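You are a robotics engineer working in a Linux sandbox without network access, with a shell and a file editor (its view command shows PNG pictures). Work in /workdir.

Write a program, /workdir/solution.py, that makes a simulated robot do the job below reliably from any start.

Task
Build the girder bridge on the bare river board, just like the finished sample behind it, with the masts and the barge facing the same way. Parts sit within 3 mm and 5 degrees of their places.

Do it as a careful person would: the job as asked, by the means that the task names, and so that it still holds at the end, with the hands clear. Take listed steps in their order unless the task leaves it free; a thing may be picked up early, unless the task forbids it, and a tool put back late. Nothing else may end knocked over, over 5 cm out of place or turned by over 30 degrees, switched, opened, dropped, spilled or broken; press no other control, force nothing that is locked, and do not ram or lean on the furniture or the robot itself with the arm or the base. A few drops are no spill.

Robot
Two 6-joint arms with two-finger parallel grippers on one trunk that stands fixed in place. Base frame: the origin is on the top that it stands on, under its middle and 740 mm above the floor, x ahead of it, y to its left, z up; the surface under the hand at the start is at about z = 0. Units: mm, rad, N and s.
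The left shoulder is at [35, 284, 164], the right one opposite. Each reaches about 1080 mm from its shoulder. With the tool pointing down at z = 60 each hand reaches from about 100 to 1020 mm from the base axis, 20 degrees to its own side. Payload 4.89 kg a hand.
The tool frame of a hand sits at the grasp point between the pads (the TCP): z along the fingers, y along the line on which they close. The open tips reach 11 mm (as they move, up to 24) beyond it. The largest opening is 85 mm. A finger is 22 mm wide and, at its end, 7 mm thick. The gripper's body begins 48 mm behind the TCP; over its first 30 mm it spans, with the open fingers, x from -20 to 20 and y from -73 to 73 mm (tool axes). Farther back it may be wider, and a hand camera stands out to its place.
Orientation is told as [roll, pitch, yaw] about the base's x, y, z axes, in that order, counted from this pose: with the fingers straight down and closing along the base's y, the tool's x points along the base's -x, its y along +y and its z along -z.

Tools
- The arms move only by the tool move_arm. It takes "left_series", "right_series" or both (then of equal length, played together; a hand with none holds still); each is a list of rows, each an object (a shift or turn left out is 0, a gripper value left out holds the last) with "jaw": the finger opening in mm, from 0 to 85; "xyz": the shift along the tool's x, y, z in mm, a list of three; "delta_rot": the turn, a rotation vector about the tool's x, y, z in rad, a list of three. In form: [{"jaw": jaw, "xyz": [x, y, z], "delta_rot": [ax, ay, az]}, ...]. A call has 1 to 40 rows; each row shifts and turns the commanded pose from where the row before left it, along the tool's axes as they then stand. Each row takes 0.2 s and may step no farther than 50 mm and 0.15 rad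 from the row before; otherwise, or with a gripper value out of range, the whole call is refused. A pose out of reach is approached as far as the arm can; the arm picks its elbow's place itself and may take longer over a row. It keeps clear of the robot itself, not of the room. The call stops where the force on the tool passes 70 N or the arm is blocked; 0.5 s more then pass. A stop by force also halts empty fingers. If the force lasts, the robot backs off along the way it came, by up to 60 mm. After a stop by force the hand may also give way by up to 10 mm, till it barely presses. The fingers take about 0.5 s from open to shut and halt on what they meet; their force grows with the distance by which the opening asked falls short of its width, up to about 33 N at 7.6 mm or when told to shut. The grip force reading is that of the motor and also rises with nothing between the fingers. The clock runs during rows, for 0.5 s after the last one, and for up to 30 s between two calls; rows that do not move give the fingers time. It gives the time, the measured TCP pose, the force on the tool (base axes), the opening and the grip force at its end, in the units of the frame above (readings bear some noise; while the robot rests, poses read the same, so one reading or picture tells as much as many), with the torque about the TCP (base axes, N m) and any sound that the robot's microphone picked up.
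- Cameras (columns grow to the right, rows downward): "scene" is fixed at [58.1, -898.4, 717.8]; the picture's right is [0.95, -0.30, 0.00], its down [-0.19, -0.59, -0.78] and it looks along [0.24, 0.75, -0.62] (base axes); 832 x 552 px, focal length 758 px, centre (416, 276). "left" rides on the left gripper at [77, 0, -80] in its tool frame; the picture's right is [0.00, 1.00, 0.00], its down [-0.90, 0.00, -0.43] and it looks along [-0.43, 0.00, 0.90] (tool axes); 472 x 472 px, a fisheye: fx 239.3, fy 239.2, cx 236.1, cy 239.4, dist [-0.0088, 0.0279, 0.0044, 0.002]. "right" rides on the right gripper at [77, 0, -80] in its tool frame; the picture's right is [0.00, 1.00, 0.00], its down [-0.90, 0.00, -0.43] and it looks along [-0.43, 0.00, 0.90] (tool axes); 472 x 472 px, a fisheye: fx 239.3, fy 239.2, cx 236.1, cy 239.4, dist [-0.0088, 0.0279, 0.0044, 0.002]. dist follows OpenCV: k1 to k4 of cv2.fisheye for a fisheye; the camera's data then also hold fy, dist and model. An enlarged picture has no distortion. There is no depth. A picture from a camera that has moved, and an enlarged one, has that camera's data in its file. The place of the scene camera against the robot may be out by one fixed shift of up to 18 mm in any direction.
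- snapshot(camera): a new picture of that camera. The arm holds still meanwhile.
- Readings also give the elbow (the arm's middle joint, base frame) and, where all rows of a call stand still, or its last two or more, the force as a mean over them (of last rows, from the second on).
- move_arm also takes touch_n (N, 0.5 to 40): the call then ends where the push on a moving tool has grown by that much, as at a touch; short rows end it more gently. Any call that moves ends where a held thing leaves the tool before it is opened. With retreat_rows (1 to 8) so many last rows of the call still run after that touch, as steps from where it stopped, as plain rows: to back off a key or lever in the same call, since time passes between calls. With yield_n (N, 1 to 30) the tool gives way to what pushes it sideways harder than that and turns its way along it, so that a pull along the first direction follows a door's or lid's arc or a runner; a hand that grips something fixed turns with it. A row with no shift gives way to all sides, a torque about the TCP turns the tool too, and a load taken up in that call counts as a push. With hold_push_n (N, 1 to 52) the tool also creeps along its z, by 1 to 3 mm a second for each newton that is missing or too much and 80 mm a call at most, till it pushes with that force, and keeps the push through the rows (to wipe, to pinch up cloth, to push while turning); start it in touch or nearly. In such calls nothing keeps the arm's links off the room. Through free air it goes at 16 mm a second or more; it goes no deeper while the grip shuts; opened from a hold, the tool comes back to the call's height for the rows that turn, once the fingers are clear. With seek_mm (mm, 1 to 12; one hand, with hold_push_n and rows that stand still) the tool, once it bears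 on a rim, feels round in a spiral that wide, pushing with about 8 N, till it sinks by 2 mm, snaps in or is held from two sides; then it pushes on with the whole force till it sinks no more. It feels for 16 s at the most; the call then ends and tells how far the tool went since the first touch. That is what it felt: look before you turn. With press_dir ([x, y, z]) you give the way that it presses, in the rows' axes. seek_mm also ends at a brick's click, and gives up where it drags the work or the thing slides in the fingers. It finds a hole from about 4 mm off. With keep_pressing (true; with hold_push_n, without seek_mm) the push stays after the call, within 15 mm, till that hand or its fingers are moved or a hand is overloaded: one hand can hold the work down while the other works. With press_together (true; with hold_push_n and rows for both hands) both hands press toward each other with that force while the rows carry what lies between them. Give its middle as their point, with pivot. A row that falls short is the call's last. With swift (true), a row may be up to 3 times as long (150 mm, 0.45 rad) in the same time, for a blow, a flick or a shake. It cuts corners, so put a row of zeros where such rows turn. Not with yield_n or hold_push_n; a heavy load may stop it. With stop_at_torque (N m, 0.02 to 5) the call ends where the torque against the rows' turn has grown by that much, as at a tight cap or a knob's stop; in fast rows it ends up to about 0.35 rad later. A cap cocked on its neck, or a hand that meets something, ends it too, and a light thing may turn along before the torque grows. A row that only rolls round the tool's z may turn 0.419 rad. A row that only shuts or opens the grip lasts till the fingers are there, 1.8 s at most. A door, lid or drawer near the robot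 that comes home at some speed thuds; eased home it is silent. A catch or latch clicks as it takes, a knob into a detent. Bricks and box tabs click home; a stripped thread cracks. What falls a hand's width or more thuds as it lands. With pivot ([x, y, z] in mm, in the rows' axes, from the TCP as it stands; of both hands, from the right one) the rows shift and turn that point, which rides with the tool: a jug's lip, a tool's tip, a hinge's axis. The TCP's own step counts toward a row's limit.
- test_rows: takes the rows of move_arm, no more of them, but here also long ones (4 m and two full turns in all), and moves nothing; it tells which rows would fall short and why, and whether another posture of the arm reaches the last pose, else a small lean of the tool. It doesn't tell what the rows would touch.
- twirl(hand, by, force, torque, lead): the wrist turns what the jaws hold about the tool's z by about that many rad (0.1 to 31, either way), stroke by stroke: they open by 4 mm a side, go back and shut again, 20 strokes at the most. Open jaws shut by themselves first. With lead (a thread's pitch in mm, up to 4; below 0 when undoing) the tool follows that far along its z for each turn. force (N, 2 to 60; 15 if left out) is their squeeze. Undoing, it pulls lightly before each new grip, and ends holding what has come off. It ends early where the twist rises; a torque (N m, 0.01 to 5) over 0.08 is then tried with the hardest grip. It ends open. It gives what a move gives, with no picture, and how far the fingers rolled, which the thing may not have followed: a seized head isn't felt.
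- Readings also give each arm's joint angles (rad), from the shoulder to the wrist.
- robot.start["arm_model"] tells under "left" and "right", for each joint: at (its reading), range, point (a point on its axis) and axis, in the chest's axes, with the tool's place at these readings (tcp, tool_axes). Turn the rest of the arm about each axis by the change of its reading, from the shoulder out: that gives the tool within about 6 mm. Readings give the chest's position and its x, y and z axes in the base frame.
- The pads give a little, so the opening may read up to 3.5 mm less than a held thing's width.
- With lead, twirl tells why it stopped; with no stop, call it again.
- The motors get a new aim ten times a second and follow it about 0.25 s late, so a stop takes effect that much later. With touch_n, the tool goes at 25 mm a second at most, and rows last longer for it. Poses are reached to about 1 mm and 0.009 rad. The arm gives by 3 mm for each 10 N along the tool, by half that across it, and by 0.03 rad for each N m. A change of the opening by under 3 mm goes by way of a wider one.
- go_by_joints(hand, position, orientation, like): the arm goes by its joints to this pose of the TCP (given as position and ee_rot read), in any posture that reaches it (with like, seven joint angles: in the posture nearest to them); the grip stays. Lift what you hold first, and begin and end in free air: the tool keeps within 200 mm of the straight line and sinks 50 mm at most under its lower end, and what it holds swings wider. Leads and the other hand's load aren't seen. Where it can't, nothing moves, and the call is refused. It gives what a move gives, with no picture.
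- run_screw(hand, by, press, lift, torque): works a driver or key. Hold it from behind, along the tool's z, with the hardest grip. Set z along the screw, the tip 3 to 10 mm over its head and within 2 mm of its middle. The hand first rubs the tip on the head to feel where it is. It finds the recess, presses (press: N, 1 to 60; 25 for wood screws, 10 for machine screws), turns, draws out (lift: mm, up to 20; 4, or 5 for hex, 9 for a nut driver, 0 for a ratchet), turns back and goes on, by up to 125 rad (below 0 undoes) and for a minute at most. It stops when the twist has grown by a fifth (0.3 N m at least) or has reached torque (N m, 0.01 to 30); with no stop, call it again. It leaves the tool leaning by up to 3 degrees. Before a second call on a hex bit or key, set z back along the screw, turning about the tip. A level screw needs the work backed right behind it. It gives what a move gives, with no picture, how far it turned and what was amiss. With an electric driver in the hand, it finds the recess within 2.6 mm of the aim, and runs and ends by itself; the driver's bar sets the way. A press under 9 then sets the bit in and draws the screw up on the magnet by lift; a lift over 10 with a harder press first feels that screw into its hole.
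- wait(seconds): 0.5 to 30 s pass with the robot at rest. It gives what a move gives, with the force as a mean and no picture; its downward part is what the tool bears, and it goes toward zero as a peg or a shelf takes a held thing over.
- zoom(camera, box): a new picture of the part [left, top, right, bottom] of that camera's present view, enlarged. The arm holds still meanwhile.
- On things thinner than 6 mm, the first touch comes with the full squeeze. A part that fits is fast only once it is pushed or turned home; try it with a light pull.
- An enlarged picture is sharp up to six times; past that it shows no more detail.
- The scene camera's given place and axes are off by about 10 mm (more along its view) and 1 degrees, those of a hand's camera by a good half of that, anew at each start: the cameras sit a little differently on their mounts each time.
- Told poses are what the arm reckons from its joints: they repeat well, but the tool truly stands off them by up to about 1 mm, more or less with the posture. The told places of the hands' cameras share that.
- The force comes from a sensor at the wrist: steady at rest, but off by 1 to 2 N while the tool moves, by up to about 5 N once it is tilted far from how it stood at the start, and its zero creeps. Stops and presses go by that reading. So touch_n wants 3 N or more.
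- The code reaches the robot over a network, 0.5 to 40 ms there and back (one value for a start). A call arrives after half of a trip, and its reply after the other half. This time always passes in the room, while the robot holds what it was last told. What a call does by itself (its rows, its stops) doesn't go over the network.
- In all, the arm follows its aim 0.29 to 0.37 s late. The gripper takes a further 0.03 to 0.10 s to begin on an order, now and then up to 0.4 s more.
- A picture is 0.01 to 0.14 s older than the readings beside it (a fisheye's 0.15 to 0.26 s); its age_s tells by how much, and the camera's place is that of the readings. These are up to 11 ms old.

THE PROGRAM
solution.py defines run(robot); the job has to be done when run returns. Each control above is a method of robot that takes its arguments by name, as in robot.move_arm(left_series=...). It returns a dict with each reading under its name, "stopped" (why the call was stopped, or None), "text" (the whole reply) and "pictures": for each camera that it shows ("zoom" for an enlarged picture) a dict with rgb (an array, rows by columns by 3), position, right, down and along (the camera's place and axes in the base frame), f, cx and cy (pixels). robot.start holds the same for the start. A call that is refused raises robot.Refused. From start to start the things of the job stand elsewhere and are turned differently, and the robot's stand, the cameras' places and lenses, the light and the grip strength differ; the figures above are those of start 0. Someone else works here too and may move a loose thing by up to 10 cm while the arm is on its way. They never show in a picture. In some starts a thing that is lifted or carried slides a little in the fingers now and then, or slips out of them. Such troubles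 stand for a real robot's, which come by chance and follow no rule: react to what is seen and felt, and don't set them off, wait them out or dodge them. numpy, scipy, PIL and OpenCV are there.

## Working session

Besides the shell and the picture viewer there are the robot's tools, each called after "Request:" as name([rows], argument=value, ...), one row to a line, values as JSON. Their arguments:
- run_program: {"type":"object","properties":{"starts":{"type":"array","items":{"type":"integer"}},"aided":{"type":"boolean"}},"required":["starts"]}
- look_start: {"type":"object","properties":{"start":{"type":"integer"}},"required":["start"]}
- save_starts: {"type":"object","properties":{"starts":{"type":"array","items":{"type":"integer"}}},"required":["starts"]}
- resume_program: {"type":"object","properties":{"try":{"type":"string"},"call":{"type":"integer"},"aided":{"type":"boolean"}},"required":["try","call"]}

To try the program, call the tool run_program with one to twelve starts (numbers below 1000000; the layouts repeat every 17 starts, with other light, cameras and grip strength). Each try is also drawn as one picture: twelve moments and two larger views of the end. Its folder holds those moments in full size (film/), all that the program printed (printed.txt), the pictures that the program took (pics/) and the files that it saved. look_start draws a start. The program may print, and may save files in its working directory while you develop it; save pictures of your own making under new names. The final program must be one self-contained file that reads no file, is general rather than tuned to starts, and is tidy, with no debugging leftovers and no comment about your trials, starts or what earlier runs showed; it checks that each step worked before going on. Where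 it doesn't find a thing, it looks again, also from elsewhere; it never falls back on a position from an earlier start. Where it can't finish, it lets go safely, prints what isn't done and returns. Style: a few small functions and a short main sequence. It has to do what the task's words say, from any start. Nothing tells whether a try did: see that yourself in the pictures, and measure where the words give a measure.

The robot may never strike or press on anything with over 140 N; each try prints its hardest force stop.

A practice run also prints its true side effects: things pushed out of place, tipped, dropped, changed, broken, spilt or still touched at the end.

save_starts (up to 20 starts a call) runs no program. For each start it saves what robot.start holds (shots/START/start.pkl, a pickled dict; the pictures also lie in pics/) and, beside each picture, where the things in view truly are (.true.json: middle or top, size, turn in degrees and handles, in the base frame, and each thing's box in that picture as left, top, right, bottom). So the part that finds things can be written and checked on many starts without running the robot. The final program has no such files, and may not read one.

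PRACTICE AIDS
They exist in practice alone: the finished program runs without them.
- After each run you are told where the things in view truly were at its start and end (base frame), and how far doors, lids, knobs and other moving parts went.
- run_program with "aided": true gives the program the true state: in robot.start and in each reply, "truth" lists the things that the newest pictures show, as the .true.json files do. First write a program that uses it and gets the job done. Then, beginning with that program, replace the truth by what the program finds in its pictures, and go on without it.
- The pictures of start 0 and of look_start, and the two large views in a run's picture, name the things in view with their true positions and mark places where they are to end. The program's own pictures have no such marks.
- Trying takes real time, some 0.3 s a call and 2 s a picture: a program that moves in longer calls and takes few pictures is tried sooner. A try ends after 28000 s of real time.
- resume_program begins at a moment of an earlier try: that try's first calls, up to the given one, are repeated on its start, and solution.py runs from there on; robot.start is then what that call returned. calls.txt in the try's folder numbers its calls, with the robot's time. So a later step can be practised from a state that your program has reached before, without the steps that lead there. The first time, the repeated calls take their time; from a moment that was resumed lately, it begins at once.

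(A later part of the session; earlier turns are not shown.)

```bash
cd /workdir; cat src/p5_bench.py src/p6_survey.py src/p7_grips.py
```

```text
# ---------------------------------------------------------------- the bench

FOOT = Shape([post(62, 230), post(78, 30)], piece=100)
TRUNK = Shape([post(70, 130)], piece=100)
CRUISE = 100


class Relief:
    """How high things stand over the table, each made wider by a margin."""

    def __init__(self, bodies, margin):
        heights = np.zeros((1500, 1000), np.float32)
        solids = [apply(T, points) for shape, T in bodies for points, _ in shape.solids]
        for points in sorted(solids, key=lambda points: points[:, 2].max()):
            cv2.fillConvexPoly(heights, cv2.convexHull(self.cells(points)), points[:, 2].max())
        self.heights = cv2.dilate(heights, cv2.getStructuringElement(cv2.MORPH_ELLIPSE, (margin | 1,) * 2))

    @staticmethod
    def cells(points):
        return np.rint(points[:, :2] / 2 + (400, 750)).astype(np.int32).clip(0, (999, 1499))

    def rise(self, points):
        """How far points have to go up to be clear."""
        return (self.heights[tuple(self.cells(points).T[::-1])] - points[:, 2]).max()

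    def headroom(self, points):
        """How far points have to go up to be well clear, also of things that may have been moved."""
        return max(self.rise(points) + CLEARANCE, CRUISE - points[:, 2].min())


class Bench:
    """The table: what is known to stand on it, and the ways of the hands over it.

    A part is in one of the places, or loose, or lost; nothing may reach past x = back.
    """

    def __init__(self, robot):
        self.hands = left, right = Hand(robot, "left"), Hand(robot, "right")
        left.other, right.other = right, left
        self.board, self.sample = Part(BOARD, seat=pose()), Part(SAMPLE)
        self.places, self.loose, self.lost = design(self.board), [], []
        self.active, self.back = self.hands[0], 580
        self.setbacks, self.chance = 0, np.random.default_rng(0)

    @property
    def built(self):
        return [place for place in self.places if place.T is not None]

    def bodies(self, *skip):
        parts = [self.board, self.sample, *self.places, *self.loose]
        return ([(part.kind.shape, part.T) for part in parts if part.T is not None and part not in skip]
                + [(FOOT, pose(*hand.base[:2])) for hand in self.hands] + [(TRUNK, pose())])

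    def whim(self):
        """A random cost that grows with the setbacks, so that what failed is not simply done again."""
        return min(self.setbacks, 6) * self.chance.random()

    def seated(self, place, T):
        distance, angle = gap(self.board.T @ place.seat, T)
        return distance < 2.5 and angle < 0.07

    def admit(self, kind, T):
        """Note a part that was seen at a pose."""
        for place, yaw in itertools.product(self.places, kind.yaws):
            if place.kind is kind and place.T is None and self.seated(place, T @ pose(yaw=yaw)):
                place.T = T @ pose(yaw=yaw)
                return
        on_table = tilt_of(T) < 0.06 and T[2, 3] < 2
        self.loose.append(Part(kind, pose(*T[:2, 3], 0, yaw_of(T)) if on_table else T))

    def lose(self, part):
        """Note that a part is not where it was."""
        note("  lost", part.kind.name, show(part.T))
        self.lost.append(Part(part.kind, part.T))
        if part in self.loose:
            self.loose.remove(part)
        part.T = None

    def spots(self, step):
        """Points on the part of the table that the hands work over."""
        x, y = self.board.T[:2, 3]
        return np.array([(u, v, 0) for u in np.arange(130, x + 220, step) for v in y + np.arange(-400, 401, step)
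                         if np.hypot(u, v) > 240])

    def above(self, hand, poses):
        """The lowest height at which a hand can pass through poses, well clear of everything."""
        relief = Relief(self.bodies(), 24)
        return max(T[2, 3] + relief.headroom(hand.outline(T)) for T in poses)

    def high_routes(self, hand, goal):
        """Ways up, across and down to a goal."""
        way = hand.arc(hand.T, goal)
        for T in way[1:]:
            T[0, 3] -= max(0, hand.outline(T)[:, 0].max() - self.back)
        clear = self.above(hand, way)
        return [[pose(z=max(level - T[2, 3], 0)) @ T for T in way] + [goal]
                for level in (max(clear, hand.T[2, 3], goal[2, 3]), clear)]

    def low_routes(self, hand, goal):
        """Ways that keep a load just clear of what it passes, the shortest and lowest first."""
        relief, clearance = Relief(self.bodies(), 10), hand.clearance
        direct = hand.arc(hand.T, goal, 14)
        middle, routes = direct[len(direct) // 2], []
        vias = [pose(*(spot - middle[:3, 3])[:2]) @ middle for spot in self.spots(70)]
        for via in [middle] + [via for via in vias if gap(via, middle)[0] < 280 and hand.reaches(via)]:
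            way = hand.arc(hand.T, via, 14) + hand.arc(via, goal, 14)[1:]
            clouds = [hand.outline(T) for T in way]
            if max(cloud[:, 0].max() for cloud in clouds) < self.back + 10:
                needed = [T[2, 3] + relief.rise(cloud) + clearance for T, cloud in zip(way, clouds)]
                lifts = ndimage.maximum_filter1d(needed, 3) - [T[2, 3] for T in way]
                heights = lifts + [cloud[:, 2].min() for cloud in clouds]
                routes.append(((heights + 15).sum(), [pose(z=lift) @ T for lift, T in zip(lifts, way)] + [goal]))
        return [route for _, route in sorted(routes, key=lambda rated: rated[0])[:3]]

    def steer(self, hand, goal, jaw=None):
        """Bring a hand to a pose; tells whether there was a way."""
        if gap(hand.T, hand.rest(620))[0] < 20:
            hand.go(hand.rest(400))
        for route in (self.low_routes(hand, goal) if hand.load else []) + self.high_routes(hand, goal):
            if hand.can_go(route):
                hand.go(*route, jaw=jaw, step=16 if hand.load else 45)
                return True
        return False

    def park(self, hand):
        if gap(hand.T, hand.rest(620))[0] > 20:
            if not self.steer(hand, hand.rest(400)):
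                raise Trouble(f"the {hand.side} arm does not get out of the way")
            hand.go(hand.rest(620))

    def nearest(self, point):
        """The hand to send to a point; the one at work is preferred."""
        return min(self.hands, key=lambda hand: np.linalg.norm(point - hand.base) - 300 * (hand is self.active))

    def travel(self, hand, goal, jaw=None):
        """Give a hand the table to itself and bring it to a pose; tells whether it could."""
        if not hand.reaches(goal) or hand.outline(goal)[:, 0].max() > self.back:
            return False
        self.park(hand.other)
        self.active = hand
        return self.steer(hand, goal, jaw)

    def views(self, hand, vantages, points, count):
        """Views of points from so many of the vantages, each raised till it is clear."""
        views = []
        for T in vantages:
            if len(views) < count and self.travel(hand, pose(z=max(self.above(hand, [T]) - T[2, 3], 0)) @ T):
                views.append(hand.look(points))
        return views

    def views_round(self, aim, half, stances, count):
        """Views of the surroundings of a point from so many stances: distance, yaw and pitch."""
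        first, views = self.nearest(aim), []
        for hand in (first, first.other):
            if 2 * len(views) < count:
                vantages = [hand.facing(aim, *stance) for stance in stances]
                views += self.views(hand, vantages, around(aim, half), count - len(views))
        return views


# ---------------------------------------------------------------- getting to know the table

ALL_ROUND = [(330, yaw, pitch) for yaw, pitch in
             ((0, 0.43), (0, -0.2), (1.2, -0.1), (2.3, -0.1), (-1.2, -0.1), (-2.3, -0.1), (3, 0.1),
              (0.6, 0.1), (-0.6, 0.1), (0, 0.8))]


def around(point, half):
    return point + box(both(half), both(half), (0, 1), "")[0]


def corners(part, margin=8):
    shape = part.kind.shape
    return apply(part.T, box(*np.transpose([shape.low - margin, shape.high + margin]), "")[0])


def standing(part):
    return tilt_of(part.T) < 0.02 and part.T[2, 3] < 2


def find_board(bench, turn):
    views = []
    for hand in bench.hands:
        for y in hand.outward * np.array([600, 200]):
            views += bench.views(hand, [pose(400, y, 400, turn, 0.3) @ DOWN], around((350, y, 0), 330), 1)
    for poses in guesses(BOARD, pose(), views, bench.bodies(bench.board), (400, 0), (300, 900)):
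        return poses[0][1]
    raise Trouble("the river board is not found")


def tune_camera(bench, hand):
    """Calibrate a hand's camera on the board, and tell the board's two ends apart."""
    board, views = bench.board, []
    for along, *stance in ((-110, 220, 0, 0), (110, 220, 0, 0), (90, 260, 1.3, 0), (-90, 260, 1.3, 0),
                           (0, 330, 0, 0.4), (-90, 260, -1.3, 0), (90, 260, -1.3, 0), (110, 320, -0.6, -0.25),
                           (-110, 320, -0.6, -0.25), (-110, 320, 0.6, -0.25), (110, 320, 0.6, -0.25)):
        aim = apply(board.T, (along, 0, 0))
        views += bench.views(hand, [hand.facing(aim, *stance)], around(aim, 120), 1)
    if len(views) < 3:
        raise Trouble(f"the {hand.side} camera does not get to see the board")
    for _ in range(2):
        board.T = calibrate(hand, board.T, views)
        board.T, match = best_of(fit(BOARD.shape, board.T @ pose(yaw=yaw), views, [], leeway(BOARD.shape, 1))
                                 for yaw in (0, np.pi))
    note("tuned", hand.side, len(views), show(board.T), match)
    if match < GOOD_MATCH:
        raise Trouble(f"the {hand.side} camera does not make out the board")


def read_sample(bench, turn):
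    """Find the sample, and turn the places of the masts and the barge as it shows them."""
    behind, sample, views = bench.board.T[:3, 3] + (330, 0, 60), bench.sample, []
    for aim in behind + np.outer(both(100), (0, 1, 0)):
        views += bench.views_round(aim, 170, [(420, turn, -0.2), (420, turn, -0.45)], 1)
    sample.T = find(SAMPLE, views, bench.bodies(sample), behind, 150)
    if sample.T is None:
        raise Trouble("the finished sample is not found")
    bench.back = corners(sample, 0)[:, 0].max() - 5
    for place in bench.places:
        if place.kind in (BARGE, MAST):
            shape, shown = place.kind.shape, sample.T @ ON_PLINTH @ place.seat
            stances = [(280, turn + yaw, -0.3) for yaw in (-0.4, 0.4, 0)]
            views = bench.views_round(apply(shown, shape.middle), 70, stances, 2)
            yaws = np.arange(0, 2 * np.pi, np.pi if place.kind is BARGE else np.pi / 2)
            matches = [fit(shape, shown @ pose(yaw=yaw), views, bench.bodies(), leeway(shape, 1))[1]
                       for yaw in yaws]
            note("sample", place.kind.name, np.array(matches))
            if max(matches) < GOOD_MATCH:
                raise Trouble(f"the sample's {place.kind.name} is not made out")
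            place.seat = place.seat @ pose(yaw=yaws[np.argmax(matches - 0.1 * (yaws > 0))])


def remeasure(bench, part, views, slack):
    """Correct a part's pose from views; tells whether they show it there."""
    play = leeway(part.kind.shape, slack, level=tilt_of(part.T) < 0.02)
    T, match = fit(part.kind.shape, part.T, views, bench.bodies(part), play)
    note("  remeasure", part.kind.name, show(T), match)
    if match > GOOD_MATCH:
        part.T = T
    return match > GOOD_MATCH


def measure_bridge(bench, views, reach=0):
    """Correct the poses of the board and all on it; with a reach, it is sought if it has moved."""
    parts, start = [bench.board, *bench.built], bench.board.T
    others = bench.bodies(*parts)
    bridge = assembly("bridge", [(part.kind.shape, inv(start) @ part.T) for part in parts])
    T, match = fit(bridge.shape, start, views, others, leeway(bridge.shape, 3))
    note("  bridge", show(T), match)
    if match < CLEAR_MATCH:
        options = [fit(bridge.shape, start, views, others, leeway(bridge.shape, slack))[0] for slack in (3, 7, 14)]
        options += [find(bridge, views, others, start[:3, 3], reach)] if reach else []
        T, match = best_of(fit(bridge.shape, T, views, others, leeway(bridge.shape, 2))
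                           for T in options if T is not None)
        note("  bridge again", show(T), match)
    if match < GOOD_MATCH:
        raise Trouble("the river board is not where it was")
    for part in parts:
        part.T = T @ inv(start) @ part.T


def check(bench, parts, views):
    """Of the parts that the views should show, note those that are not there as lost."""
    for part in list(parts):
        others, shape = bench.bodies(part), part.kind.shape
        showing = [view for view in views if view.shows(part, others)]
        if showing:
            T, match = fit(shape, part.T, showing, others, leeway(shape, 1.5))
            note("  check", part.kind.name, len(showing), match, dd(inv(part.T) @ T)[[0, 1, 2, 5]])
            if match < 0.55 or gap(T, part.T)[0] > 4 or part in bench.places and not bench.seated(part, T):
                bench.lose(part)


def inspect(bench):
    """Look the bridge and its neighbours over."""
    views = []
    for along in both(95):
        views += bench.views_round(apply(bench.board.T, (along, 0, 50)), 130, ALL_ROUND[1:], 4)
    measure_bridge(bench, views, 130)
    check(bench, bench.built + bench.loose, views)


def missing(bench, kind):
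    return (sum(place.kind is kind and place.T is None for place in bench.places)
            - sum(part.kind is kind for part in bench.loose))


def take_stock(bench, looker, turn):
    """Look over the whole table, with one hand or else the nearer, for the parts that are missing."""
    views = []
    spots = bench.board.T[:3, 3] + np.outer(np.arange(-450, 451, 150), (0, 1, 0))
    for spot in spots[::-int(bench.active.outward)]:
        for ahead, pitch in ((-110, 0.6), (190, 0.05)):
            aim, hand = spot + (ahead, 0, 0), looker or bench.nearest(spot)
            views += bench.views(hand, [hand.facing(aim, 500, turn, pitch)], around(aim, 200), 1)
    check(bench, bench.loose, views)
    for kind in KINDS:
        for _ in range(missing(bench, kind)):
            T = find(kind, views, bench.bodies(), bench.board.T[:3, 3] + (50, 0, 0), (350, 530))
            note("  stock", kind.name, T is not None and show(T))
            if T is not None:
                bench.admit(kind, T)


def seek(bench, part):
    """Look for a lost part where it was last, then farther afield."""
    T, match = None, 0
    for offset in [(0, 0, 0), *ring(0, 0, 0, 150, 4)]:
        if match < CLEAR_MATCH:
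            aim = np.r_[apply(part.T, part.kind.shape.middle)[:2], 20] + offset
            views = bench.views_round(aim, 150, ALL_ROUND, 6)
            check(bench, bench.loose, views)
            T, match = best_of([(T, match), locate(part, views, bench.bodies(), aim, 170)])
    if match > GOOD_MATCH:
        bench.admit(part.kind, T)


def gather(bench):
    """Find out where every part is that is lost or has not been seen yet."""
    while bench.lost:
        if missing(bench, bench.lost[0].kind) > 0:
            seek(bench, bench.lost[0])
        del bench.lost[0]
    for looker in (None, *bench.hands):
        if any(missing(bench, kind) > 0 for kind in KINDS):
            take_stock(bench, looker, bench.chance.uniform(-0.5, 0.5) if looker else 0)


def survey(bench):
    """Find the board, calibrate the cameras and read the sample; after a setback, from elsewhere."""
    turn = 0.3 * (bench.setbacks % 3)
    bench.board.T = find_board(bench, turn)
    for hand in bench.hands[::-1]:
        tune_camera(bench, hand)
    read_sample(bench, turn)


# ---------------------------------------------------------------- choosing a grip

@dataclass
class Grip:
    """A way for a hand to hold a part: tool is the TCP's pose in the part's frame."""
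    hand: Hand
    part: Part
    tool: np.ndarray
    width: float
    cost: float = 0.0
    spare: float = 12.0

    @property
    def opening(self):
        return round(self.width + self.spare)

    def hover(self):
        """The pose, back along the fingers, in which their tips are clear of the part."""
        nearest = apply(inv(self.tool), self.part.kind.shape.mids)[:, 2].min()
        return self.tool @ pose(z=nearest - tip_length(self.opening) - 12)

    def sweep(self):
        """Points all through the open gripper as it comes in, and on its tips once they are closed."""
        tips = box(both(11), both(self.width / 2 + 7.5), [tip_length(self.width)], "")[0]
        way = [apply(T, hull(self.opening)) for T in (self.hover, (self.hover + self.tool) / 2, self.tool)]
        return np.vstack([*way, apply(self.tool, tips)])

    def cloud(self, T):
        """The sweep and points round the wrist, with the part at T."""
        return np.vstack([apply(T, self.sweep), self.hand.wrist(T @ self.tool)])

    def clear_of(self, other):
        """Whether the fingers, open or closed, keep off those of another grip on the part."""
        points = apply(inv(self.tool), np.vstack([other.sweep, apply(other.tool, hull(round(other.width)))]))
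        return all(fingers(width).distances(points).min() > 2.5 for width in (self.opening, round(self.width)))

    def fits(self):
        """Whether the open fingers pass the part itself."""
        points = apply(inv(self.tool), self.part.kind.shape.mids)
        return min(fingers(self.opening).distances(points + (0, 0, back)).min() for back in (0, 15, 30)) > 2


def grip_of(hand):
    return Grip(hand, hand.load, inv(hand.held), hand.width + 1)


def grips(hand, part):
    """The grips from above."""
    for rank, (x, z, yaw, width) in enumerate(part.kind.grips):
        for flip, lean in itertools.product((0, np.pi), (0, 0.3, -0.3, 0.55, -0.55)):
            tips = pose(x, 0, z + 11 * abs(np.sin(lean)), yaw + flip, lean) @ DOWN
            for spare, cost in ((12, 0), (6, 10)):
                yield Grip(hand, part, tips @ pose(z=-tip_length(width)), width, rank + 15 * abs(lean) + cost, spare)


def pinches(hand, part):
    """The grips on a part that lies anyhow, with the fingers pointing more or less down."""
    for rank, (point, axis, width) in enumerate(part.kind.pinches):
        across = (pose(yaw=np.pi / 2), pose(), pose(roll=np.pi / 2))[axis]
        for flip, turn in itertools.product((0, np.pi), np.radians(np.arange(0, 360, 10))):
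            middle = pose(*point) @ across @ pose(pitch=turn) @ pose(yaw=flip)
            lean = tilt_of(part.T @ middle @ DOWN)
            if lean < 1.05:
                for aside, depth in itertools.product((0, 5, -5, 8, -8), (8, 5, 3, 2, 1, 0)):
                    cost = rank / 2 + 4 * lean + abs(aside) / 4 + (8 - depth) / 2
                    yield Grip(hand, part, middle @ pose(aside, 0, depth - tip_length(width)), width, cost)


def clearances(bench, *skip):
    return [(Relief(bench.bodies(*skip), margin), cost) for margin, cost in ((14, 0), (8, 3), (3, 12))]


def hindrance(bench, reliefs, grip, T):
    """What speaks against holding a part at T with a grip; infinite where that cannot be done."""
    if not all(grip.hand.reaches(tool) for tool in (T @ grip.tool, pose(z=110) @ T @ grip.hover)):
        return np.inf
    cloud = grip.cloud(T)
    if cloud[:, 0].max() > bench.back:
        return np.inf
    return next((cost for relief, cost in reliefs if relief.rise(cloud) < 0.3), np.inf)


def cheapest(bench, options, extra_cost):
    """The grip with the least cost in all, or None."""
    def own_cost(grip):
        return grip.cost + 2 * (grip.hand is not bench.active) + bench.whim()

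    found = {}
    for cost, grip in sorted(((own_cost(grip), grip) for grip in options), key=lambda rated: rated[0]):
        if len(found) > 40 or cost > min(found, default=np.inf):
            break
        found[cost + extra_cost(replace(grip))] = grip
    found.pop(np.inf, None)
    return found[min(found)] if found else None


def direct_grip(bench, parts, goal):
    """The best grip on one of the parts with which it can also be set down at a goal, or None."""
    reliefs = {part: clearances(bench, part) for part in parts}

    def extra_cost(grip):
        part = grip.part
        return (hindrance(bench, reliefs[part], grip, part.T) + gap(goal, part.T)[0] / 500
                + min(hindrance(bench, reliefs[part], grip, goal @ pose(yaw=yaw)) for yaw in part.kind.yaws))

    return cheapest(bench, [grip for part in parts for hand in bench.hands for grip in grips(hand, part)], extra_cost)


def can_stand(grip):
    """Whether the part can be set upright on the table with this grip."""
    return tilt_of(grip.tool @ DOWN) < 1.05 and grip.sweep[:, 2].min() > 0.5


def takeovers(held):
    """The other hand's grips from above that keep clear of the hand that holds a part."""
    for grip in sorted(grips(held.hand.other, held.part), key=lambda grip: grip.cost):
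        if grip.clear_of(held) and held.clear_of(grip):
            yield grip


def any_grip(bench, part):
    """The best grip for setting a part upright elsewhere, with one hand or else with two, or None."""
    reliefs = clearances(bench, part)
    kinds, T = (grips, part.T) if standing(part) else (pinches, pose(z=-1.4) @ part.T)
    options = [grip for hand in bench.hands for grip in kinds(hand, part)]

    def picking(grip):
        cost = hindrance(bench, reliefs, grip, T)
        return cost if cost < np.inf and grip.fits() else np.inf

    def alone(grip):
        return picking(grip) + 4 * tilt_of(grip.tool @ DOWN) if can_stand(grip) else np.inf

    def passed_on(grip):
        cost = picking(grip)
        return cost + next((taken.cost / 2 for taken in takeovers(grip)), np.inf) if cost < np.inf else cost

    return cheapest(bench, options, alone) or cheapest(bench, options, passed_on)
```

```bash
cd /workdir; cat src/p8_job.py src/p9_main.py
```

```text
# ---------------------------------------------------------------- picking up

def look_at(bench, hand, part, tool, count=2):
    """Views of a part from either side of a pose of the tool."""
    offsets = [(0, 60), (0, -60), (50, 0), (-50, 0), (0, 0)]
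    views = bench.views(hand, [tool @ pose(*offset) for offset in offsets], corners(part, 25), count)
    return views or bench.views_round(apply(part.T, part.kind.shape.middle), 100, ALL_ROUND, count)


def clasp(grip):
    """From where the hand hovers, close it on the part."""
    hand, part = grip.hand, grip.part
    tool = part.T @ grip.tool
    hand.settle(part.T @ grip.hover)
    hand.go(tool, step=5, touch_n=8)
    hand.settle(tool)
    hand.set_jaw(0)
    note("  grip", dd(inv(tool) @ hand.T), hand.width, hand.force)
    if not -4 < hand.width - grip.width < 2.5:
        hand.set_jaw(grip.opening)
        hand.go(part.T @ grip.hover)
        raise Trouble(f"the fingers missed the {part.kind.name}")
    uncentred = untwist(inv(hand.T) @ tool) * (1, 0, 1, 0, 1, 0)
    hand.load, hand.held = part, twist(uncentred) @ inv(grip.tool)


def draw_out(bench, hand):
    """Draw the load out from under whatever hangs over it."""
    relief = Relief(bench.bodies(), 1)
    load, gripper = apply(hand.T @ hand.held, hand.load.kind.shape.mids), apply(hand.T, hull(round(hand.width)))
    if relief.rise(load) > 10:
        for shift in np.vstack([ring(0, 0, 2, distance, 16) for distance in range(5, 100, 5)]):
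            if relief.rise(load + shift) < 8 and relief.rise(gripper + shift) < 0:
                note("  draw out", shift)
                return hand.go(pose(*(shift + 4 * unit(shift) * (1, 1, 0))) @ hand.T, step=5, touch_n=15)


def pick(bench, grip):
    hand, part = grip.hand, grip.part
    note("pick", part.kind.name, hand.side, show(part.T), "cost", grip.cost, "lean", tilt_of(part.T @ grip.tool @ DOWN))
    views = look_at(bench, hand, part, part.T @ grip.tool)
    T, match = turned_right(part.kind, part.T, views, bench.bodies(part), level=standing(part))
    note("  found", show(T), match)
    if match > GOOD_MATCH:
        if gap(T, part.T)[1] > 0.25:
            bench.loose.remove(part)
            bench.admit(part.kind, T)
            raise Trouble(f"the {part.kind.name} faces another way than it seemed to")
        part.T = T
        if not bench.travel(hand, part.T @ grip.hover, jaw=grip.opening):
            raise Trouble(f"the {hand.side} hand does not get to the {part.kind.name}")
        view = hand.look(corners(part))
        if remeasure(bench, part, [view], 2) and remeasure(bench, part, [*views, view], 1):
            clasp(grip)
            bench.loose.remove(part)
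            return draw_out(bench, hand)
    bench.lose(part)
    raise Trouble(f"the {part.kind.name} is no longer there")


def measure_load(bench, hand, view):
    """Find how the load lies in the fingers; it has to fit clearly better to count as shifted or swung."""
    view, shape, others = replace(view, blocking=view.blocking[:-1]), hand.load.kind.shape, bench.bodies()
    starts = [view.tool @ pose(z=slid) @ hand.held for slid in np.arange(0, hand.clearance - 4, 6)]
    T, match = None, 0
    for shift, swing, lead in ((0.03, 0.004, 0), (0.5, 0.004, 0.03), (0.5, 0.03, 0.06), (7, 0.15, 0.08)):
        play = np.array([shift, 0.4, 3, 0.005, swing, 0.005])
        rough = [fit(shape, start, [view], others, play, view.tool)[0] for start in starts]
        option, its_match = best_of(fit(shape, start, [view], others, play / 3, view.tool) for start in rough)
        note("  load", dd(inv(view.tool) @ option @ inv(hand.held)), its_match)
        if its_match >= match + lead:
            T, match = option, its_match
    if match < GOOD_MATCH:
        raise Trouble(f"the {hand.load.kind.name} is not as it should be in the hand")
    hand.held = inv(view.tool) @ T


# ---------------------------------------------------------------- setting down

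HOVER, LAST_STRETCH = 19, 11


def carry(bench, hand, goal):
    """Bring the load to just above a goal, allowing for how it has slid on the way."""
    if not bench.travel(hand, pose(z=hand.clearance + 8) @ goal @ inv(hand.held)):
        raise Trouble(f"the {hand.side} hand does not get there with the {hand.load.kind.name}")
    measure_load(bench, hand, hand.look(corners(Part(hand.load.kind, hand.T @ hand.held), 20)))
    hand.go(pose(z=HOVER) @ goal @ inv(hand.held), step=10)


def height_over(hand, goal):
    return (hand.T @ hand.held - goal)[2, 3]


def lower(hand, goal):
    """Let the load down gently on a goal, till it meets something."""
    hand.settle(pose(z=LAST_STRETCH) @ goal @ inv(hand.held))
    note("  settled", dd(inv(goal) @ hand.T @ hand.held), hand.force)
    stopped = hand.move(pose(z=-LAST_STRETCH - 7) @ hand.T, step=1, touch_n=8)
    note("  down", dd(inv(goal) @ hand.T @ hand.held), hand.force, bool(stopped))
    if not stopped or not hand.holding:
        raise Trouble(f"the {hand.load.kind.name} has left the fingers or meets nothing")


def release(hand):
    """Let go of the load and draw the fingers back from it."""
    grip = grip_of(hand)
    hand.set_jaw(min(grip.opening, WIDE_OPEN))
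    hand.load = None
    hand.go(hand.T @ hand.held @ grip.hover, step=15)


def free_spot(bench, grip):
    """A pose on the bare table for the load, from which it can go on to one of its places, or None."""
    hand, part = grip.hand, grip.part
    here, reliefs, roomy = hand.T @ hand.held, clearances(bench)[:1], Relief(bench.bodies(), 30)
    goal = next(bench.board.T @ place.seat for place in bench.places if place.kind is part.kind and place.T is None)

    def effort(T):
        distance, angle = gap(hand.T, T @ grip.tool)
        return distance + 40 * angle + gap(T, goal)[0] / 2

    poses = [pose(*spot, yaw) for spot in bench.spots(40) for yaw in np.arange(12) * np.pi / 6
             if np.linalg.norm((spot - here[:3, 3])[:2]) > 70]
    free = (T for T in sorted(poses, key=effort) if roomy.rise(apply(T, part.kind.shape.mids)) < 1
            and hindrance(bench, reliefs, grip, T) < np.inf)
    free = list(itertools.islice(free, 200))
    return next((T for T in free[::8] if direct_grip(bench, [Part(part.kind, T)], goal)), free[0] if free else None)


def meetings(bench, held, taken):
    """Poses of a part in the air at which two hands can both hold it, over the barest places first."""
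    relief, shape = Relief(bench.bodies(), 70), held.part.kind.shape
    giving, taking = held.tool[:3, 2], taken.tool[:3, 2]
    turn = Rotation.align_vectors([(0, taken.hand.outward, 0), (0, 0, -1)],
                                  unit(np.array([giving - taking, giving + taking - taken.tool[:3, 0] / 20])))[0]
    for spot in sorted(bench.spots(70), key=lambda spot: relief.rise(spot[None]) + abs(spot[1]) / 5 + 20 * bench.whim()):
        for pitch, yaw in itertools.product((0, 0.7, -0.7), (0, 0.5, -0.5)):
            T = pose(*spot, yaw, pitch) @ twist(np.r_[0, 0, 0, turn.as_rotvec()]) @ pose(*-shape.middle)
            cloud = np.vstack([held.cloud(T), taken.cloud(T), apply(T, shape.mids)])
            T[2, 3] += relief.headroom(cloud)
            if cloud[:, 0].max() < bench.back and all(
                    grip.hand.reaches(T @ grip.hover @ pose(z=on)) for grip in (held, taken) for on in both(50)):
                yield T
                break


def hand_over(bench, giver):
    """Pass the load to the other hand, which takes it with a grip from above; gives that hand."""
    held, taker, part = grip_of(giver), giver.other, giver.load
    for taken in itertools.islice(takeovers(held), 4):
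        for T in itertools.islice(meetings(bench, held, taken), 3):
            note("  meeting", show(T), taken.cost)
            if bench.travel(giver, T @ held.tool) and bench.steer(taker, T @ taken.hover @ pose(z=-40), taken.opening):
                measure_load(bench, giver, giver.look(corners(Part(part.kind, T), 20)))
                part.T = giver.T @ giver.held
                view, others = taker.look(corners(part)), [(fingers(round(giver.width)), giver.T)]
                T, match = fit(part.kind.shape, part.T, [view], others, np.repeat([0.7, 0.01], 3))
                note("  offered", dd(inv(part.T) @ T), match)
                part.T = T if match > GOOD_MATCH else part.T
                clasp(taken)
                release(giver)
                giver.go(giver.T @ pose(z=-50))
                return taker
    raise Trouble(f"the {part.kind.name} cannot be passed to the other hand")


def set_aside(bench, hand):
    """Stand the load on a free spot of the table."""
    if not can_stand(grip_of(hand)):
        hand = hand_over(bench, hand)
    part, goal = hand.load, free_spot(bench, grip_of(hand))
    if goal is None:
        raise Trouble(f"there is no room for the {part.kind.name}")
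    note("  aside", show(goal))
    carry(bench, hand, goal)
    lower(hand, goal)
    part.T = goal
    bench.loose.append(part)
    release(hand)
    if not remeasure(bench, part, look_at(bench, hand, part, hand.T), 3):
        bench.lose(part)
        raise Trouble(f"the {part.kind.name} does not stand where it was put")


def move_aside(bench, part):
    """Stand a part on a free spot; if it is hemmed in, one of its neighbours goes first."""
    neighbours = sorted(bench.loose, key=lambda other: gap(other.T, part.T)[0])[:4]
    grip = next(filter(None, (any_grip(bench, other) for other in neighbours)), None)
    if grip is None:
        raise Trouble(f"the fingers do not get at the {part.kind.name}")
    pick(bench, grip)
    set_aside(bench, grip.hand)


# ---------------------------------------------------------------- building

def measure_site(bench, place, views):
    """Measure the parts that carry a place; gives the pose that their pegs ask for."""
    measure_bridge(bench, views)
    for support in place.supports:
        remeasure(bench, support, views, 0.7)
    holes = np.array([(x, y, 0.0) for x, y in place.kind.holes])
    T = place.supports[0].T @ inv(place.supports[0].seat) @ place.seat
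    misses = []
    for hole in apply(place.seat, holes):
        under = min(place.supports, key=lambda support: np.linalg.norm(support.seat[:3, 3] - hole))
        misses.append(apply(inv(T) @ under.T @ inv(under.seat), hole))
    misses = misses - holes
    return T @ pose(*misses.mean(0), np.cross(holes, misses)[:, 2].sum() / ((holes ** 2).sum() + 1))


def best_turn(bench, grip, goal):
    """Of the turns that leave a part as it is, the one with which it is best set down at a goal."""
    reliefs = clearances(bench, grip.part)
    return min((pose(yaw=yaw) for yaw in grip.part.kind.yaws), key=lambda turn: hindrance(
        bench, reliefs, grip, goal @ turn) + gap(grip.part.T, goal @ turn)[1] / 2)


def check_way(bench, hand, start, end):
    """Make sure that the loose parts between two poses stand where they were."""
    count = int(gap(start, end)[0] / 280) + 1
    views = []
    for share in (np.arange(count) + 0.5) / count:
        aim = (start + share * (end - start))[:3, 3] * (1, 1, 0)
        vantages = [hand.facing(aim, 450, yaw_of(hand.T @ DOWN) * turned, 0.3) for turned in (1, 0)]
        views += bench.views(hand, vantages, around(aim, 190), 1)
    check(bench, bench.loose, views)
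    if bench.lost:
        raise Trouble(f"a {bench.lost[0].kind.name} has been moved")


def put(bench, hand, place, turn, views):
    """Bring the load over its pegs and down onto them."""
    goal = measure_site(bench, place, views)
    carry(bench, hand, goal @ turn)
    for _ in range(3):
        view = hand.look(corners(Part(place.kind, goal), 15))
        measure_load(bench, hand, view)
        goal = measure_site(bench, place, [*views, view])
        lower(hand, goal @ turn)
        if height_over(hand, goal) > 2:
            hand.feel_in()
            note("  felt", dd(inv(goal @ turn) @ hand.T @ hand.held), hand.force)
        if height_over(hand, goal) < 2:
            place.T = goal
            return release(hand)
        hand.go(pose(z=HOVER - height_over(hand, goal)) @ hand.T, step=10)
    raise Trouble(f"the {place.kind.name} does not go onto its pegs")


def build(bench, place):
    """Fill a place, or else bring a part for it to where it can be taken."""
    goal, parts = bench.board.T @ place.seat, [part for part in bench.loose if part.kind is place.kind]
    grip = direct_grip(bench, parts, goal)
    if grip is None:
        return move_aside(bench, parts[bench.setbacks % len(parts)])
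    hand, turn = grip.hand, best_turn(bench, grip, goal)
    views = look_at(bench, hand, Part(place.kind, goal), goal @ turn @ grip.tool)
    check_way(bench, hand, goal, grip.part.T)
    pick(bench, grip)
    put(bench, hand, place, turn, views)
    seen = remeasure(bench, place, look_at(bench, hand, place, hand.T, 1), 2)
    note("  placed", dd(inv(bench.board.T @ place.seat) @ place.T))
    if not seen or not bench.seated(place, place.T):
        bench.lose(place)
        raise Trouble(f"the {place.kind.name} does not sit in its place")


# ---------------------------------------------------------------- the job

MOST_STEPS, MOST_SETBACKS = 60, 16


def lay_down(bench, hand):
    """Lower the load as it is held, over the bare table if there is room, and let go."""
    relief, here = Relief(bench.bodies(), 20), (hand.T @ hand.held)[:3, 3]
    grounded = [pose(*(spot - here)[:2], -hand.outline(hand.T)[:, 2].min()) @ hand.T
                for spot in sorted(bench.spots(40), key=lambda spot: np.linalg.norm(spot - here))]
    with contextlib.suppress(Trouble):
        any(relief.rise(hand.outline(T)) < 1 and bench.travel(hand, pose(z=50) @ T) for T in grounded)
    hand.move(pose(z=-hand.outline(hand.T)[:, 2].min() - 5) @ hand.T, step=4, touch_n=6)
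    bench.lost.append(Part(hand.load.kind, hand.T @ hand.held))
    release(hand)


def free_hands(bench):
    """Leave both hands empty, open and clear of everything."""
    for hand in bench.hands:
        hand.refresh()
    if all(hand.holding for hand in bench.hands):
        release(bench.active)
    for hand in sorted(bench.hands, key=lambda hand: hand.holding):
        if hand.holding:
            with contextlib.suppress(Trouble):
                set_aside(bench, hand)
    for hand in bench.hands:
        if hand.holding:
            lay_down(bench, hand)
        elif hand.load:
            bench.lost.append(Part(hand.load.kind, hand.T @ hand.held))
            hand.load = None
        hand.go(pose(z=max(bench.above(hand, [hand.T]) - hand.T[2, 3], 0)) @ hand.T, step=20)
        hand.set_jaw(WIDE_OPEN)


def advance(bench):
    """Do the next thing that can be done; tells whether nothing is left."""
    gather(bench)
    checkpoint(bench)
    strays = [part for part in bench.loose if not standing(part)]
    ready = [place for place in bench.places if place.T is None and all(
        support.T is not None for support in place.supports) and any(part.kind is place.kind for part in bench.loose)]
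    if strays:
        move_aside(bench, strays[bench.setbacks % len(strays)])
    elif ready:
        build(bench, ready[0])
    else:
        inspect(bench)
    return not (strays or ready or bench.lost)


def run(robot):
    bench = Bench(robot)
    surveyed, shaken = False, False
    surveyed = bool(_RESUME)
    for _ in range(MOST_STEPS):
        try:
            if shaken:
                free_hands(bench)
            if not surveyed:
                survey(bench)
            elif shaken:
                inspect(bench)
            surveyed, shaken = True, False
            if advance(bench):
                break
        except (Trouble, robot.Refused) as trouble:
            print(f"Setback: {trouble}.")
            note("TROUBLE", trouble)
            bench.setbacks, shaken = bench.setbacks + 1, True
            if bench.setbacks > MOST_SETBACKS:
                break
    with contextlib.suppress(Trouble, robot.Refused):
        free_hands(bench)
        for hand in bench.hands:
            bench.park(hand)
    undone = [place.kind.name for place in bench.places if place.T is None]
    print(f"Not in place: {', '.join(undone)}." if undone else "The bridge is built.")
```

```bash
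cd /workdir/runs; grep -v "  check\|remeasure\|  bridge" 017_start44/log.txt | cut -c1-260 | sed -n 1,90p
```

```text
[c0 v0 0s] MODE tip ['barge', 'girder', 'abutment', 'girder', 'pier']
[c54 v15 94s] tuned right 11 (329.0,99.8,0.2,-90.0) 0.96
[c90 v25 166s] tuned left 10 (328.8,100.6,-0.2,-89.8) 0.93
[c102 v29 205s] sample barge [0.83 0.48]
[c108 v31 213s] sample mast [0.86 0.55 0.75 0.58]
[c114 v33 225s] sample mast [0.89 0.58 0.7  0.61]
[c161 v47 310s]   stock deck (544.9,407.2,0.1,23.8)
[c161 v47 320s]   stock deck (441.0,-70.3,0.7,84.4)
[c161 v47 334s]   stock abutment (485.4,-201.7,0.6,-73.3)
[c161 v47 354s]   stock abutment (166.8,159.5,1.1,-129.9)
[c161 v47 385s]   stock girder (330.1,-185.6,0.7,85.8)
[c161 v47 409s]   stock girder (244.8,-245.8,0.6,-126.6)
[c161 v47 431s]   stock girder (192.9,371.4,1.0,-120.1)
[c161 v47 449s]   stock girder (394.6,385.3,1.4,76.5)
[c161 v47 454s]   stock brace (476.5,-341.9,0.4,151.5)
[c161 v47 460s]   stock brace (312.6,504.5,0.9,87.5)
[c161 v47 466s]   stock pier (189.0,88.9,0.9,92.5)
[c161 v47 477s]   stock barge (507.9,5.1,0.4,-98.2)
[c161 v47 498s]   stock mast (428.5,212.3,0.4,69.8)
[c161 v47 511s]   stock mast (448.2,159.6,0.1,-57.2)
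[c161 v47 511s] checkpoint
[c161 v47 511s] pick pier right (189.0,88.9,0.0,92.5) cost 0 lean 0.0
[c167 v49 545s]   found (189.1,89.9,0.4,92.3) 0.86
[c175 v50 558s]   grip [ 0.   -0.09 -0.51 -0.18 -0.27 -0.2 ] 55.9 [-0.3 -0.2  2.5]
[c177 v50 570s] FORCED TIP pier (184.1,-204.7,99.8,-154.4 up [0.21 0.93 0.3 ])
[c180 v50 578s] TROUBLE forced tip
[c236 v64 722s]   tumbled [0.75 0.72 0.72 0.71 0.7  0.69 0.69 0.68 0.68 0.68 0.68 0.67 0.66 0.65 0.64 0.64 0.64 0.64 0.63 0.63 0.62 0.61 0.61] [0.43 0.49 0.45 0.54 0.5  0.45 0.46 0.89 0.5  0.7  0.45 0.57 0.53 0.46 0.45 0.46 0.46 0.46 0.44 0.4  0.43 0.46 0.4 ]
[c236 v64 724s]   locate pier (199.5,-115.2,129.5,18.7 up [ 0.19 -0.93 -0.31]) 0.34 (160.1,-165.0,14.1,-8.9 up [ 1. -0.  0.]) 0.94 (160.1,-165.0,14.1,-8.9 up [ 1. -0.  0.]) 0.94 (160.1,-166.5,18.1,171.5 up [-0.99  0.17  0.  ]) 0.62
[c236 v64 724s] checkpoint
[c236 v64 724s] pick pier left (160.1,-165.0,14.1,-8.9 up [ 1. -0.  0.]) cost 2.09 lean 0.52
[c240 v65 738s]   >> test left hand would fall short: row 2, 3, 4, 5, 6 (row 2: the arm would meet the robot's body; short by 30.0 mm and 0.0 rad; another posture of the arm reaches the last pose)
[c241 v65 738s]   >> test left hand would fall short: row 2, 3, 4, 5, 6 (row 2: the arm would meet the robot's body; short by 30.0 mm and 0.0 rad; another posture of the arm reaches the last pose)
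[c242 v65 738s]   >> test left hand would fall short: row 2, 3, 4, 5 (row 2: the arm would meet the robot's body; short by 25.0 mm and 0.0 rad; no clear posture reaches the last pose from here; it does with the tool turned by [0.035, 0.262, 0.0] rad about the 
[c243 v65 738s]   >> test left hand would fall short: row 2, 3, 4, 5 (row 2: the arm would meet the robot's body; short by 25.0 mm and 0.0 rad; no clear posture reaches the last pose from here; it does with the tool turned by [0.035, 0.262, 0.0] rad about the 
[c246 v66 741s]   found (160.2,-164.8,14.0,-9.1 up [ 1.   -0.01 -0.01]) 0.91
[c247 v66 742s]   >> test left hand would fall short: row 3, 4, 5 (row 3: the arm would meet the robot's body; short by 19.0 mm and 0.0 rad; no clear posture reaches the last pose from here; it does with the tool turned by [0.035, 0.262, 0.0] rad about the bas
[c248 v66 742s]   >> test left hand would fall short: row 3, 4, 5 (row 3: the arm would meet the robot's body; short by 19.0 mm and 0.0 rad; no clear posture reaches the last pose from here; it does with the tool turned by [0.035, 0.262, 0.0] rad about the bas
[c248 v66 742s] TROUBLE the left hand does not get to the pier
[c279 v74 794s] checkpoint
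[c279 v74 795s] pick pier left (160.2,-164.8,14.0,-9.1 up [ 1.   -0.01 -0.01]) cost 3.62 lean 0.53
[c280 v74 796s]   >> test left hand would fall short: row 15 (row 15: the arm would meet the robot's body; short by 4.0 mm and 0.0 rad; no clear posture reaches the last pose from here; it does with the tool turned by [-0.227, 0.035, -0.14] rad about the base 
[c284 v75 803s]   >> test left hand would fall short: row 2, 3, 4, 5, 6 (row 2: the arm would meet the robot's body; short by 31.0 mm and 0.0 rad; another posture of the arm reaches the last pose)
[c285 v75 803s]   >> test left hand would fall short: row 2, 3, 4, 5, 6 (row 2: the arm would meet the robot's body; short by 31.0 mm and 0.0 rad; another posture of the arm reaches the last pose)
[c286 v75 803s]   >> test left hand would fall short: row 2, 3, 4, 5 (row 2: the arm would meet the robot's body; short by 25.0 mm and 0.0 rad; no clear posture reaches the last pose from here; it does with the tool turned by [0.035, 0.262, 0.0] rad about the 
[c287 v75 803s]   >> test left hand would fall short: row 2, 3, 4, 5 (row 2: the arm would meet the robot's body; short by 25.0 mm and 0.0 rad; no clear posture reaches the last pose from here; it does with the tool turned by [0.035, 0.262, 0.0] rad about the 
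[c290 v76 806s]   found (160.2,-164.8,13.9,-9.0 up [ 1.   -0.01 -0.01]) 0.92
[c291 v76 806s]   >> test left hand would fall short: row 3, 4, 5 (row 3: the arm would meet the robot's body; short by 22.0 mm and 0.0 rad; no clear posture reaches the last pose from here; it does with the tool turned by [0.035, 0.262, 0.0] rad about the bas
[c292 v76 807s]   >> test left hand would fall short: row 3, 4, 5 (row 3: the arm would meet the robot's body; short by 23.0 mm and 0.0 rad; no clear posture reaches the last pose from here; it does with the tool turned by [0.035, 0.262, 0.0] rad about the bas
[c292 v76 807s] TROUBLE the left hand does not get to the pier
[c323 v84 857s] checkpoint
[c323 v84 857s] pick pier left (160.2,-164.8,13.9,-9.0 up [ 1.   -0.01 -0.01]) cost 3.38 lean 0.53
[c327 v85 868s]   >> test left hand would fall short: row 2, 3, 4, 5, 6 (row 2: the arm would meet the robot's body; short by 23.0 mm and 0.0 rad; another posture of the arm reaches the last pose)
[c328 v85 868s]   >> test left hand would fall short: row 2, 3, 4, 5, 6 (row 2: the arm would meet the robot's body; short by 23.0 mm and 0.0 rad; another posture of the arm reaches the last pose)
[c329 v85 868s]   >> test left hand would fall short: row 2, 3, 4 (row 2: the arm would meet the robot's body; short by 34.0 mm and 0.0 rad; no clear posture reaches the last pose from here; it does with the tool turned by [0.035, 0.262, 0.0] rad about the bas
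[c330 v85 869s]   >> test left hand would fall short: row 2, 3, 4 (row 2: the arm would meet the robot's body; short by 34.0 mm and 0.0 rad; no clear posture reaches the last pose from here; it does with the tool turned by [0.035, 0.262, 0.0] rad about the bas
[c333 v86 873s]   found (160.1,-164.6,14.1,-8.9 up [ 1.   -0.01 -0.01]) 0.92
[c334 v86 873s]   >> test left hand would fall short: row 3, 4, 5 (row 3: the arm would meet the robot's body; short by 17.0 mm and 0.0 rad; no clear posture reaches the last pose from here; it does with the tool turned by [0.035, 0.262, 0.0] rad about the bas
[c335 v86 873s]   >> test left hand would fall short: row 3, 4, 5 (row 3: the arm would meet the robot's body; short by 17.0 mm and 0.0 rad; no clear posture reaches the last pose from here; it does with the tool turned by [0.035, 0.262, 0.0] rad about the bas
[c335 v86 873s] TROUBLE the left hand does not get to the pier
[c366 v94 933s] checkpoint
[c366 v94 933s] pick pier left (160.1,-164.6,14.1,-8.9 up [ 1.   -0.01 -0.01]) cost 3.63 lean 0.53
[c367 v94 935s]   >> test left hand would fall short: row 15 (row 15: the arm would meet the robot's body; short by 7.0 mm and 0.0 rad; no clear posture reaches the last pose from here; it does with the tool turned by [-0.227, 0.035, -0.14] rad about the base 
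[c371 v95 944s]   >> test left hand would fall short: row 2, 3, 4, 5, 6 (row 2: the arm would meet the robot's body; short by 31.0 mm and 0.0 rad; another posture of the arm reaches the last pose)
[c372 v95 944s]   >> test left hand would fall short: row 2, 3, 4, 5, 6 (row 2: the arm would meet the robot's body; short by 31.0 mm and 0.0 rad; another posture of the arm reaches the last pose)
[c373 v95 944s]   >> test left hand would fall short: row 2, 3, 4, 5 (row 2: the arm would meet the robot's body; short by 25.0 mm and 0.0 rad; no clear posture reaches the last pose from here; it does with the tool turned by [0.035, 0.262, 0.0] rad about the 
[c374 v95 944s]   >> test left hand would fall short: row 2, 3, 4, 5 (row 2: the arm would meet the robot's body; short by 25.0 mm and 0.0 rad; no clear posture reaches the last pose from here; it does with the tool turned by [0.035, 0.262, 0.0] rad about the 
[c377 v96 948s]   found (160.0,-164.8,14.0,-9.0 up [ 1.   -0.01 -0.01]) 0.9
[c378 v96 948s]   >> test left hand would fall short: row 3, 4, 5 (row 3: the arm would meet the robot's body; short by 23.0 mm and 0.0 rad; no clear posture reaches the last pose from here; it does with the tool turned by [0.035, 0.262, 0.0] rad about the bas
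[c379 v96 949s]   >> test left hand would fall short: row 3, 4, 5 (row 3: the arm would meet the robot's body; short by 23.0 mm and 0.0 rad; no clear posture reaches the last pose from here; it does with the tool turned by [0.035, 0.262, 0.0] rad about the bas
[c379 v96 949s] TROUBLE the left hand does not get to the pier
[c410 v104 1006s] checkpoint
[c410 v104 1006s] pick pier left (160.0,-164.8,14.0,-9.0 up [ 1.   -0.01 -0.01]) cost 3.37 lean 0.53
[c414 v105 1015s]   >> test left hand would fall short: row 2, 3, 4, 5, 6 (row 2: the arm would meet the robot's body; short by 22.0 mm and 0.0 rad; another posture of the arm reaches the last pose)
[c415 v105 1015s]   >> test left hand would fall short: row 2, 3, 4, 5, 6 (row 2: the arm would meet the robot's body; short by 22.0 mm and 0.0 rad; another posture of the arm reaches the last pose)
[c416 v105 1016s]   >> test left hand would fall short: row 2, 3, 4 (row 2: the arm would meet the robot's body; short by 33.0 mm and 0.0 rad; no clear posture reaches the last pose from here; it does with the tool turned by [0.035, 0.262, 0.0] rad about the b
[c417 v105 1016s]   >> test left hand would fall short: row 2, 3, 4 (row 2: the arm would meet the robot's body; short by 33.0 mm and 0.0 rad; no clear posture reaches the last pose from here; it does with the tool turned by [0.035, 0.262, 0.0] rad about the b
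[c420 v106 1019s]   found (160.1,-164.7,13.9,-9.0 up [ 1.   -0.01 -0.01]) 0.91
[c421 v106 1019s]   >> test left hand would fall short: row 3, 4, 5 (row 3: the arm would meet the robot's body; short by 17.0 mm and 0.0 rad; no clear posture reaches the last pose from here; it does with the tool turned by [0.035, 0.262, 0.0] rad about the b
[c422 v106 1020s]   >> test left hand would fall short: row 3, 4, 5 (row 3: the arm would meet the robot's body; short by 17.0 mm and 0.0 rad; no clear posture reaches the last pose from here; it does with the tool turned by [0.035, 0.262, 0.0] rad about the b
[c422 v106 1020s] TROUBLE the left hand does not get to the pier
[c453 v114 1081s] checkpoint
[c453 v114 1081s] pick pier left (160.1,-164.7,13.9,-9.0 up [ 1.   -0.01 -0.01]) cost 3.62 lean 0.53
[c454 v114 1083s]   >> test left hand would fall short: row 15 (row 15: the arm would meet the robot's body; short by 5.0 mm and 0.0 rad; no clear posture reaches the last pose from here; it does with the tool turned by [-0.227, 0.035, -0.14] rad about the bas
[c458 v115 1091s]   >> test left hand would fall short: row 2, 3, 4, 5, 6 (row 2: the arm would meet the robot's body; short by 29.0 mm and 0.0 rad; another posture of the arm reaches the last pose)
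[c459 v115 1091s]   >> test left hand would fall short: row 2, 3, 4, 5, 6 (row 2: the arm would meet the robot's body; short by 29.0 mm and 0.0 rad; another posture of the arm reaches the last pose)
[c460 v115 1092s]   >> test left hand would fall short: row 2, 3, 4, 5 (row 2: the arm would meet the robot's body; short by 25.0 mm and 0.0 rad; no clear posture reaches the last pose from here; it does with the tool turned by [0.035, 0.262, 0.0] rad about th
[c461 v115 1092s]   >> test left hand would fall short: row 2, 3, 4, 5 (row 2: the arm would meet the robot's body; short by 25.0 mm and 0.0 rad; no clear posture reaches the last pose from here; it does with the tool turned by [0.035, 0.262, 0.0] rad about th
[c464 v116 1096s]   found (160.0,-164.9,14.2,-9.1 up [ 1.   -0.01 -0.01]) 0.9
[c465 v116 1096s]   >> test left hand would fall short: row 3, 4, 5 (row 3: the arm would meet the robot's body; short by 22.0 mm and 0.0 rad; no clear posture reaches the last pose from here; it does with the tool turned by [0.035, 0.262, 0.0] rad about the b
[c466 v116 1097s]   >> test left hand would fall short: row 3, 4, 5 (row 3: the arm would meet the robot's body; short by 22.0 mm and 0.0 rad; no clear posture reaches the last pose from here; it does with the tool turned by [0.035, 0.262, 0.0] rad about the b
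```

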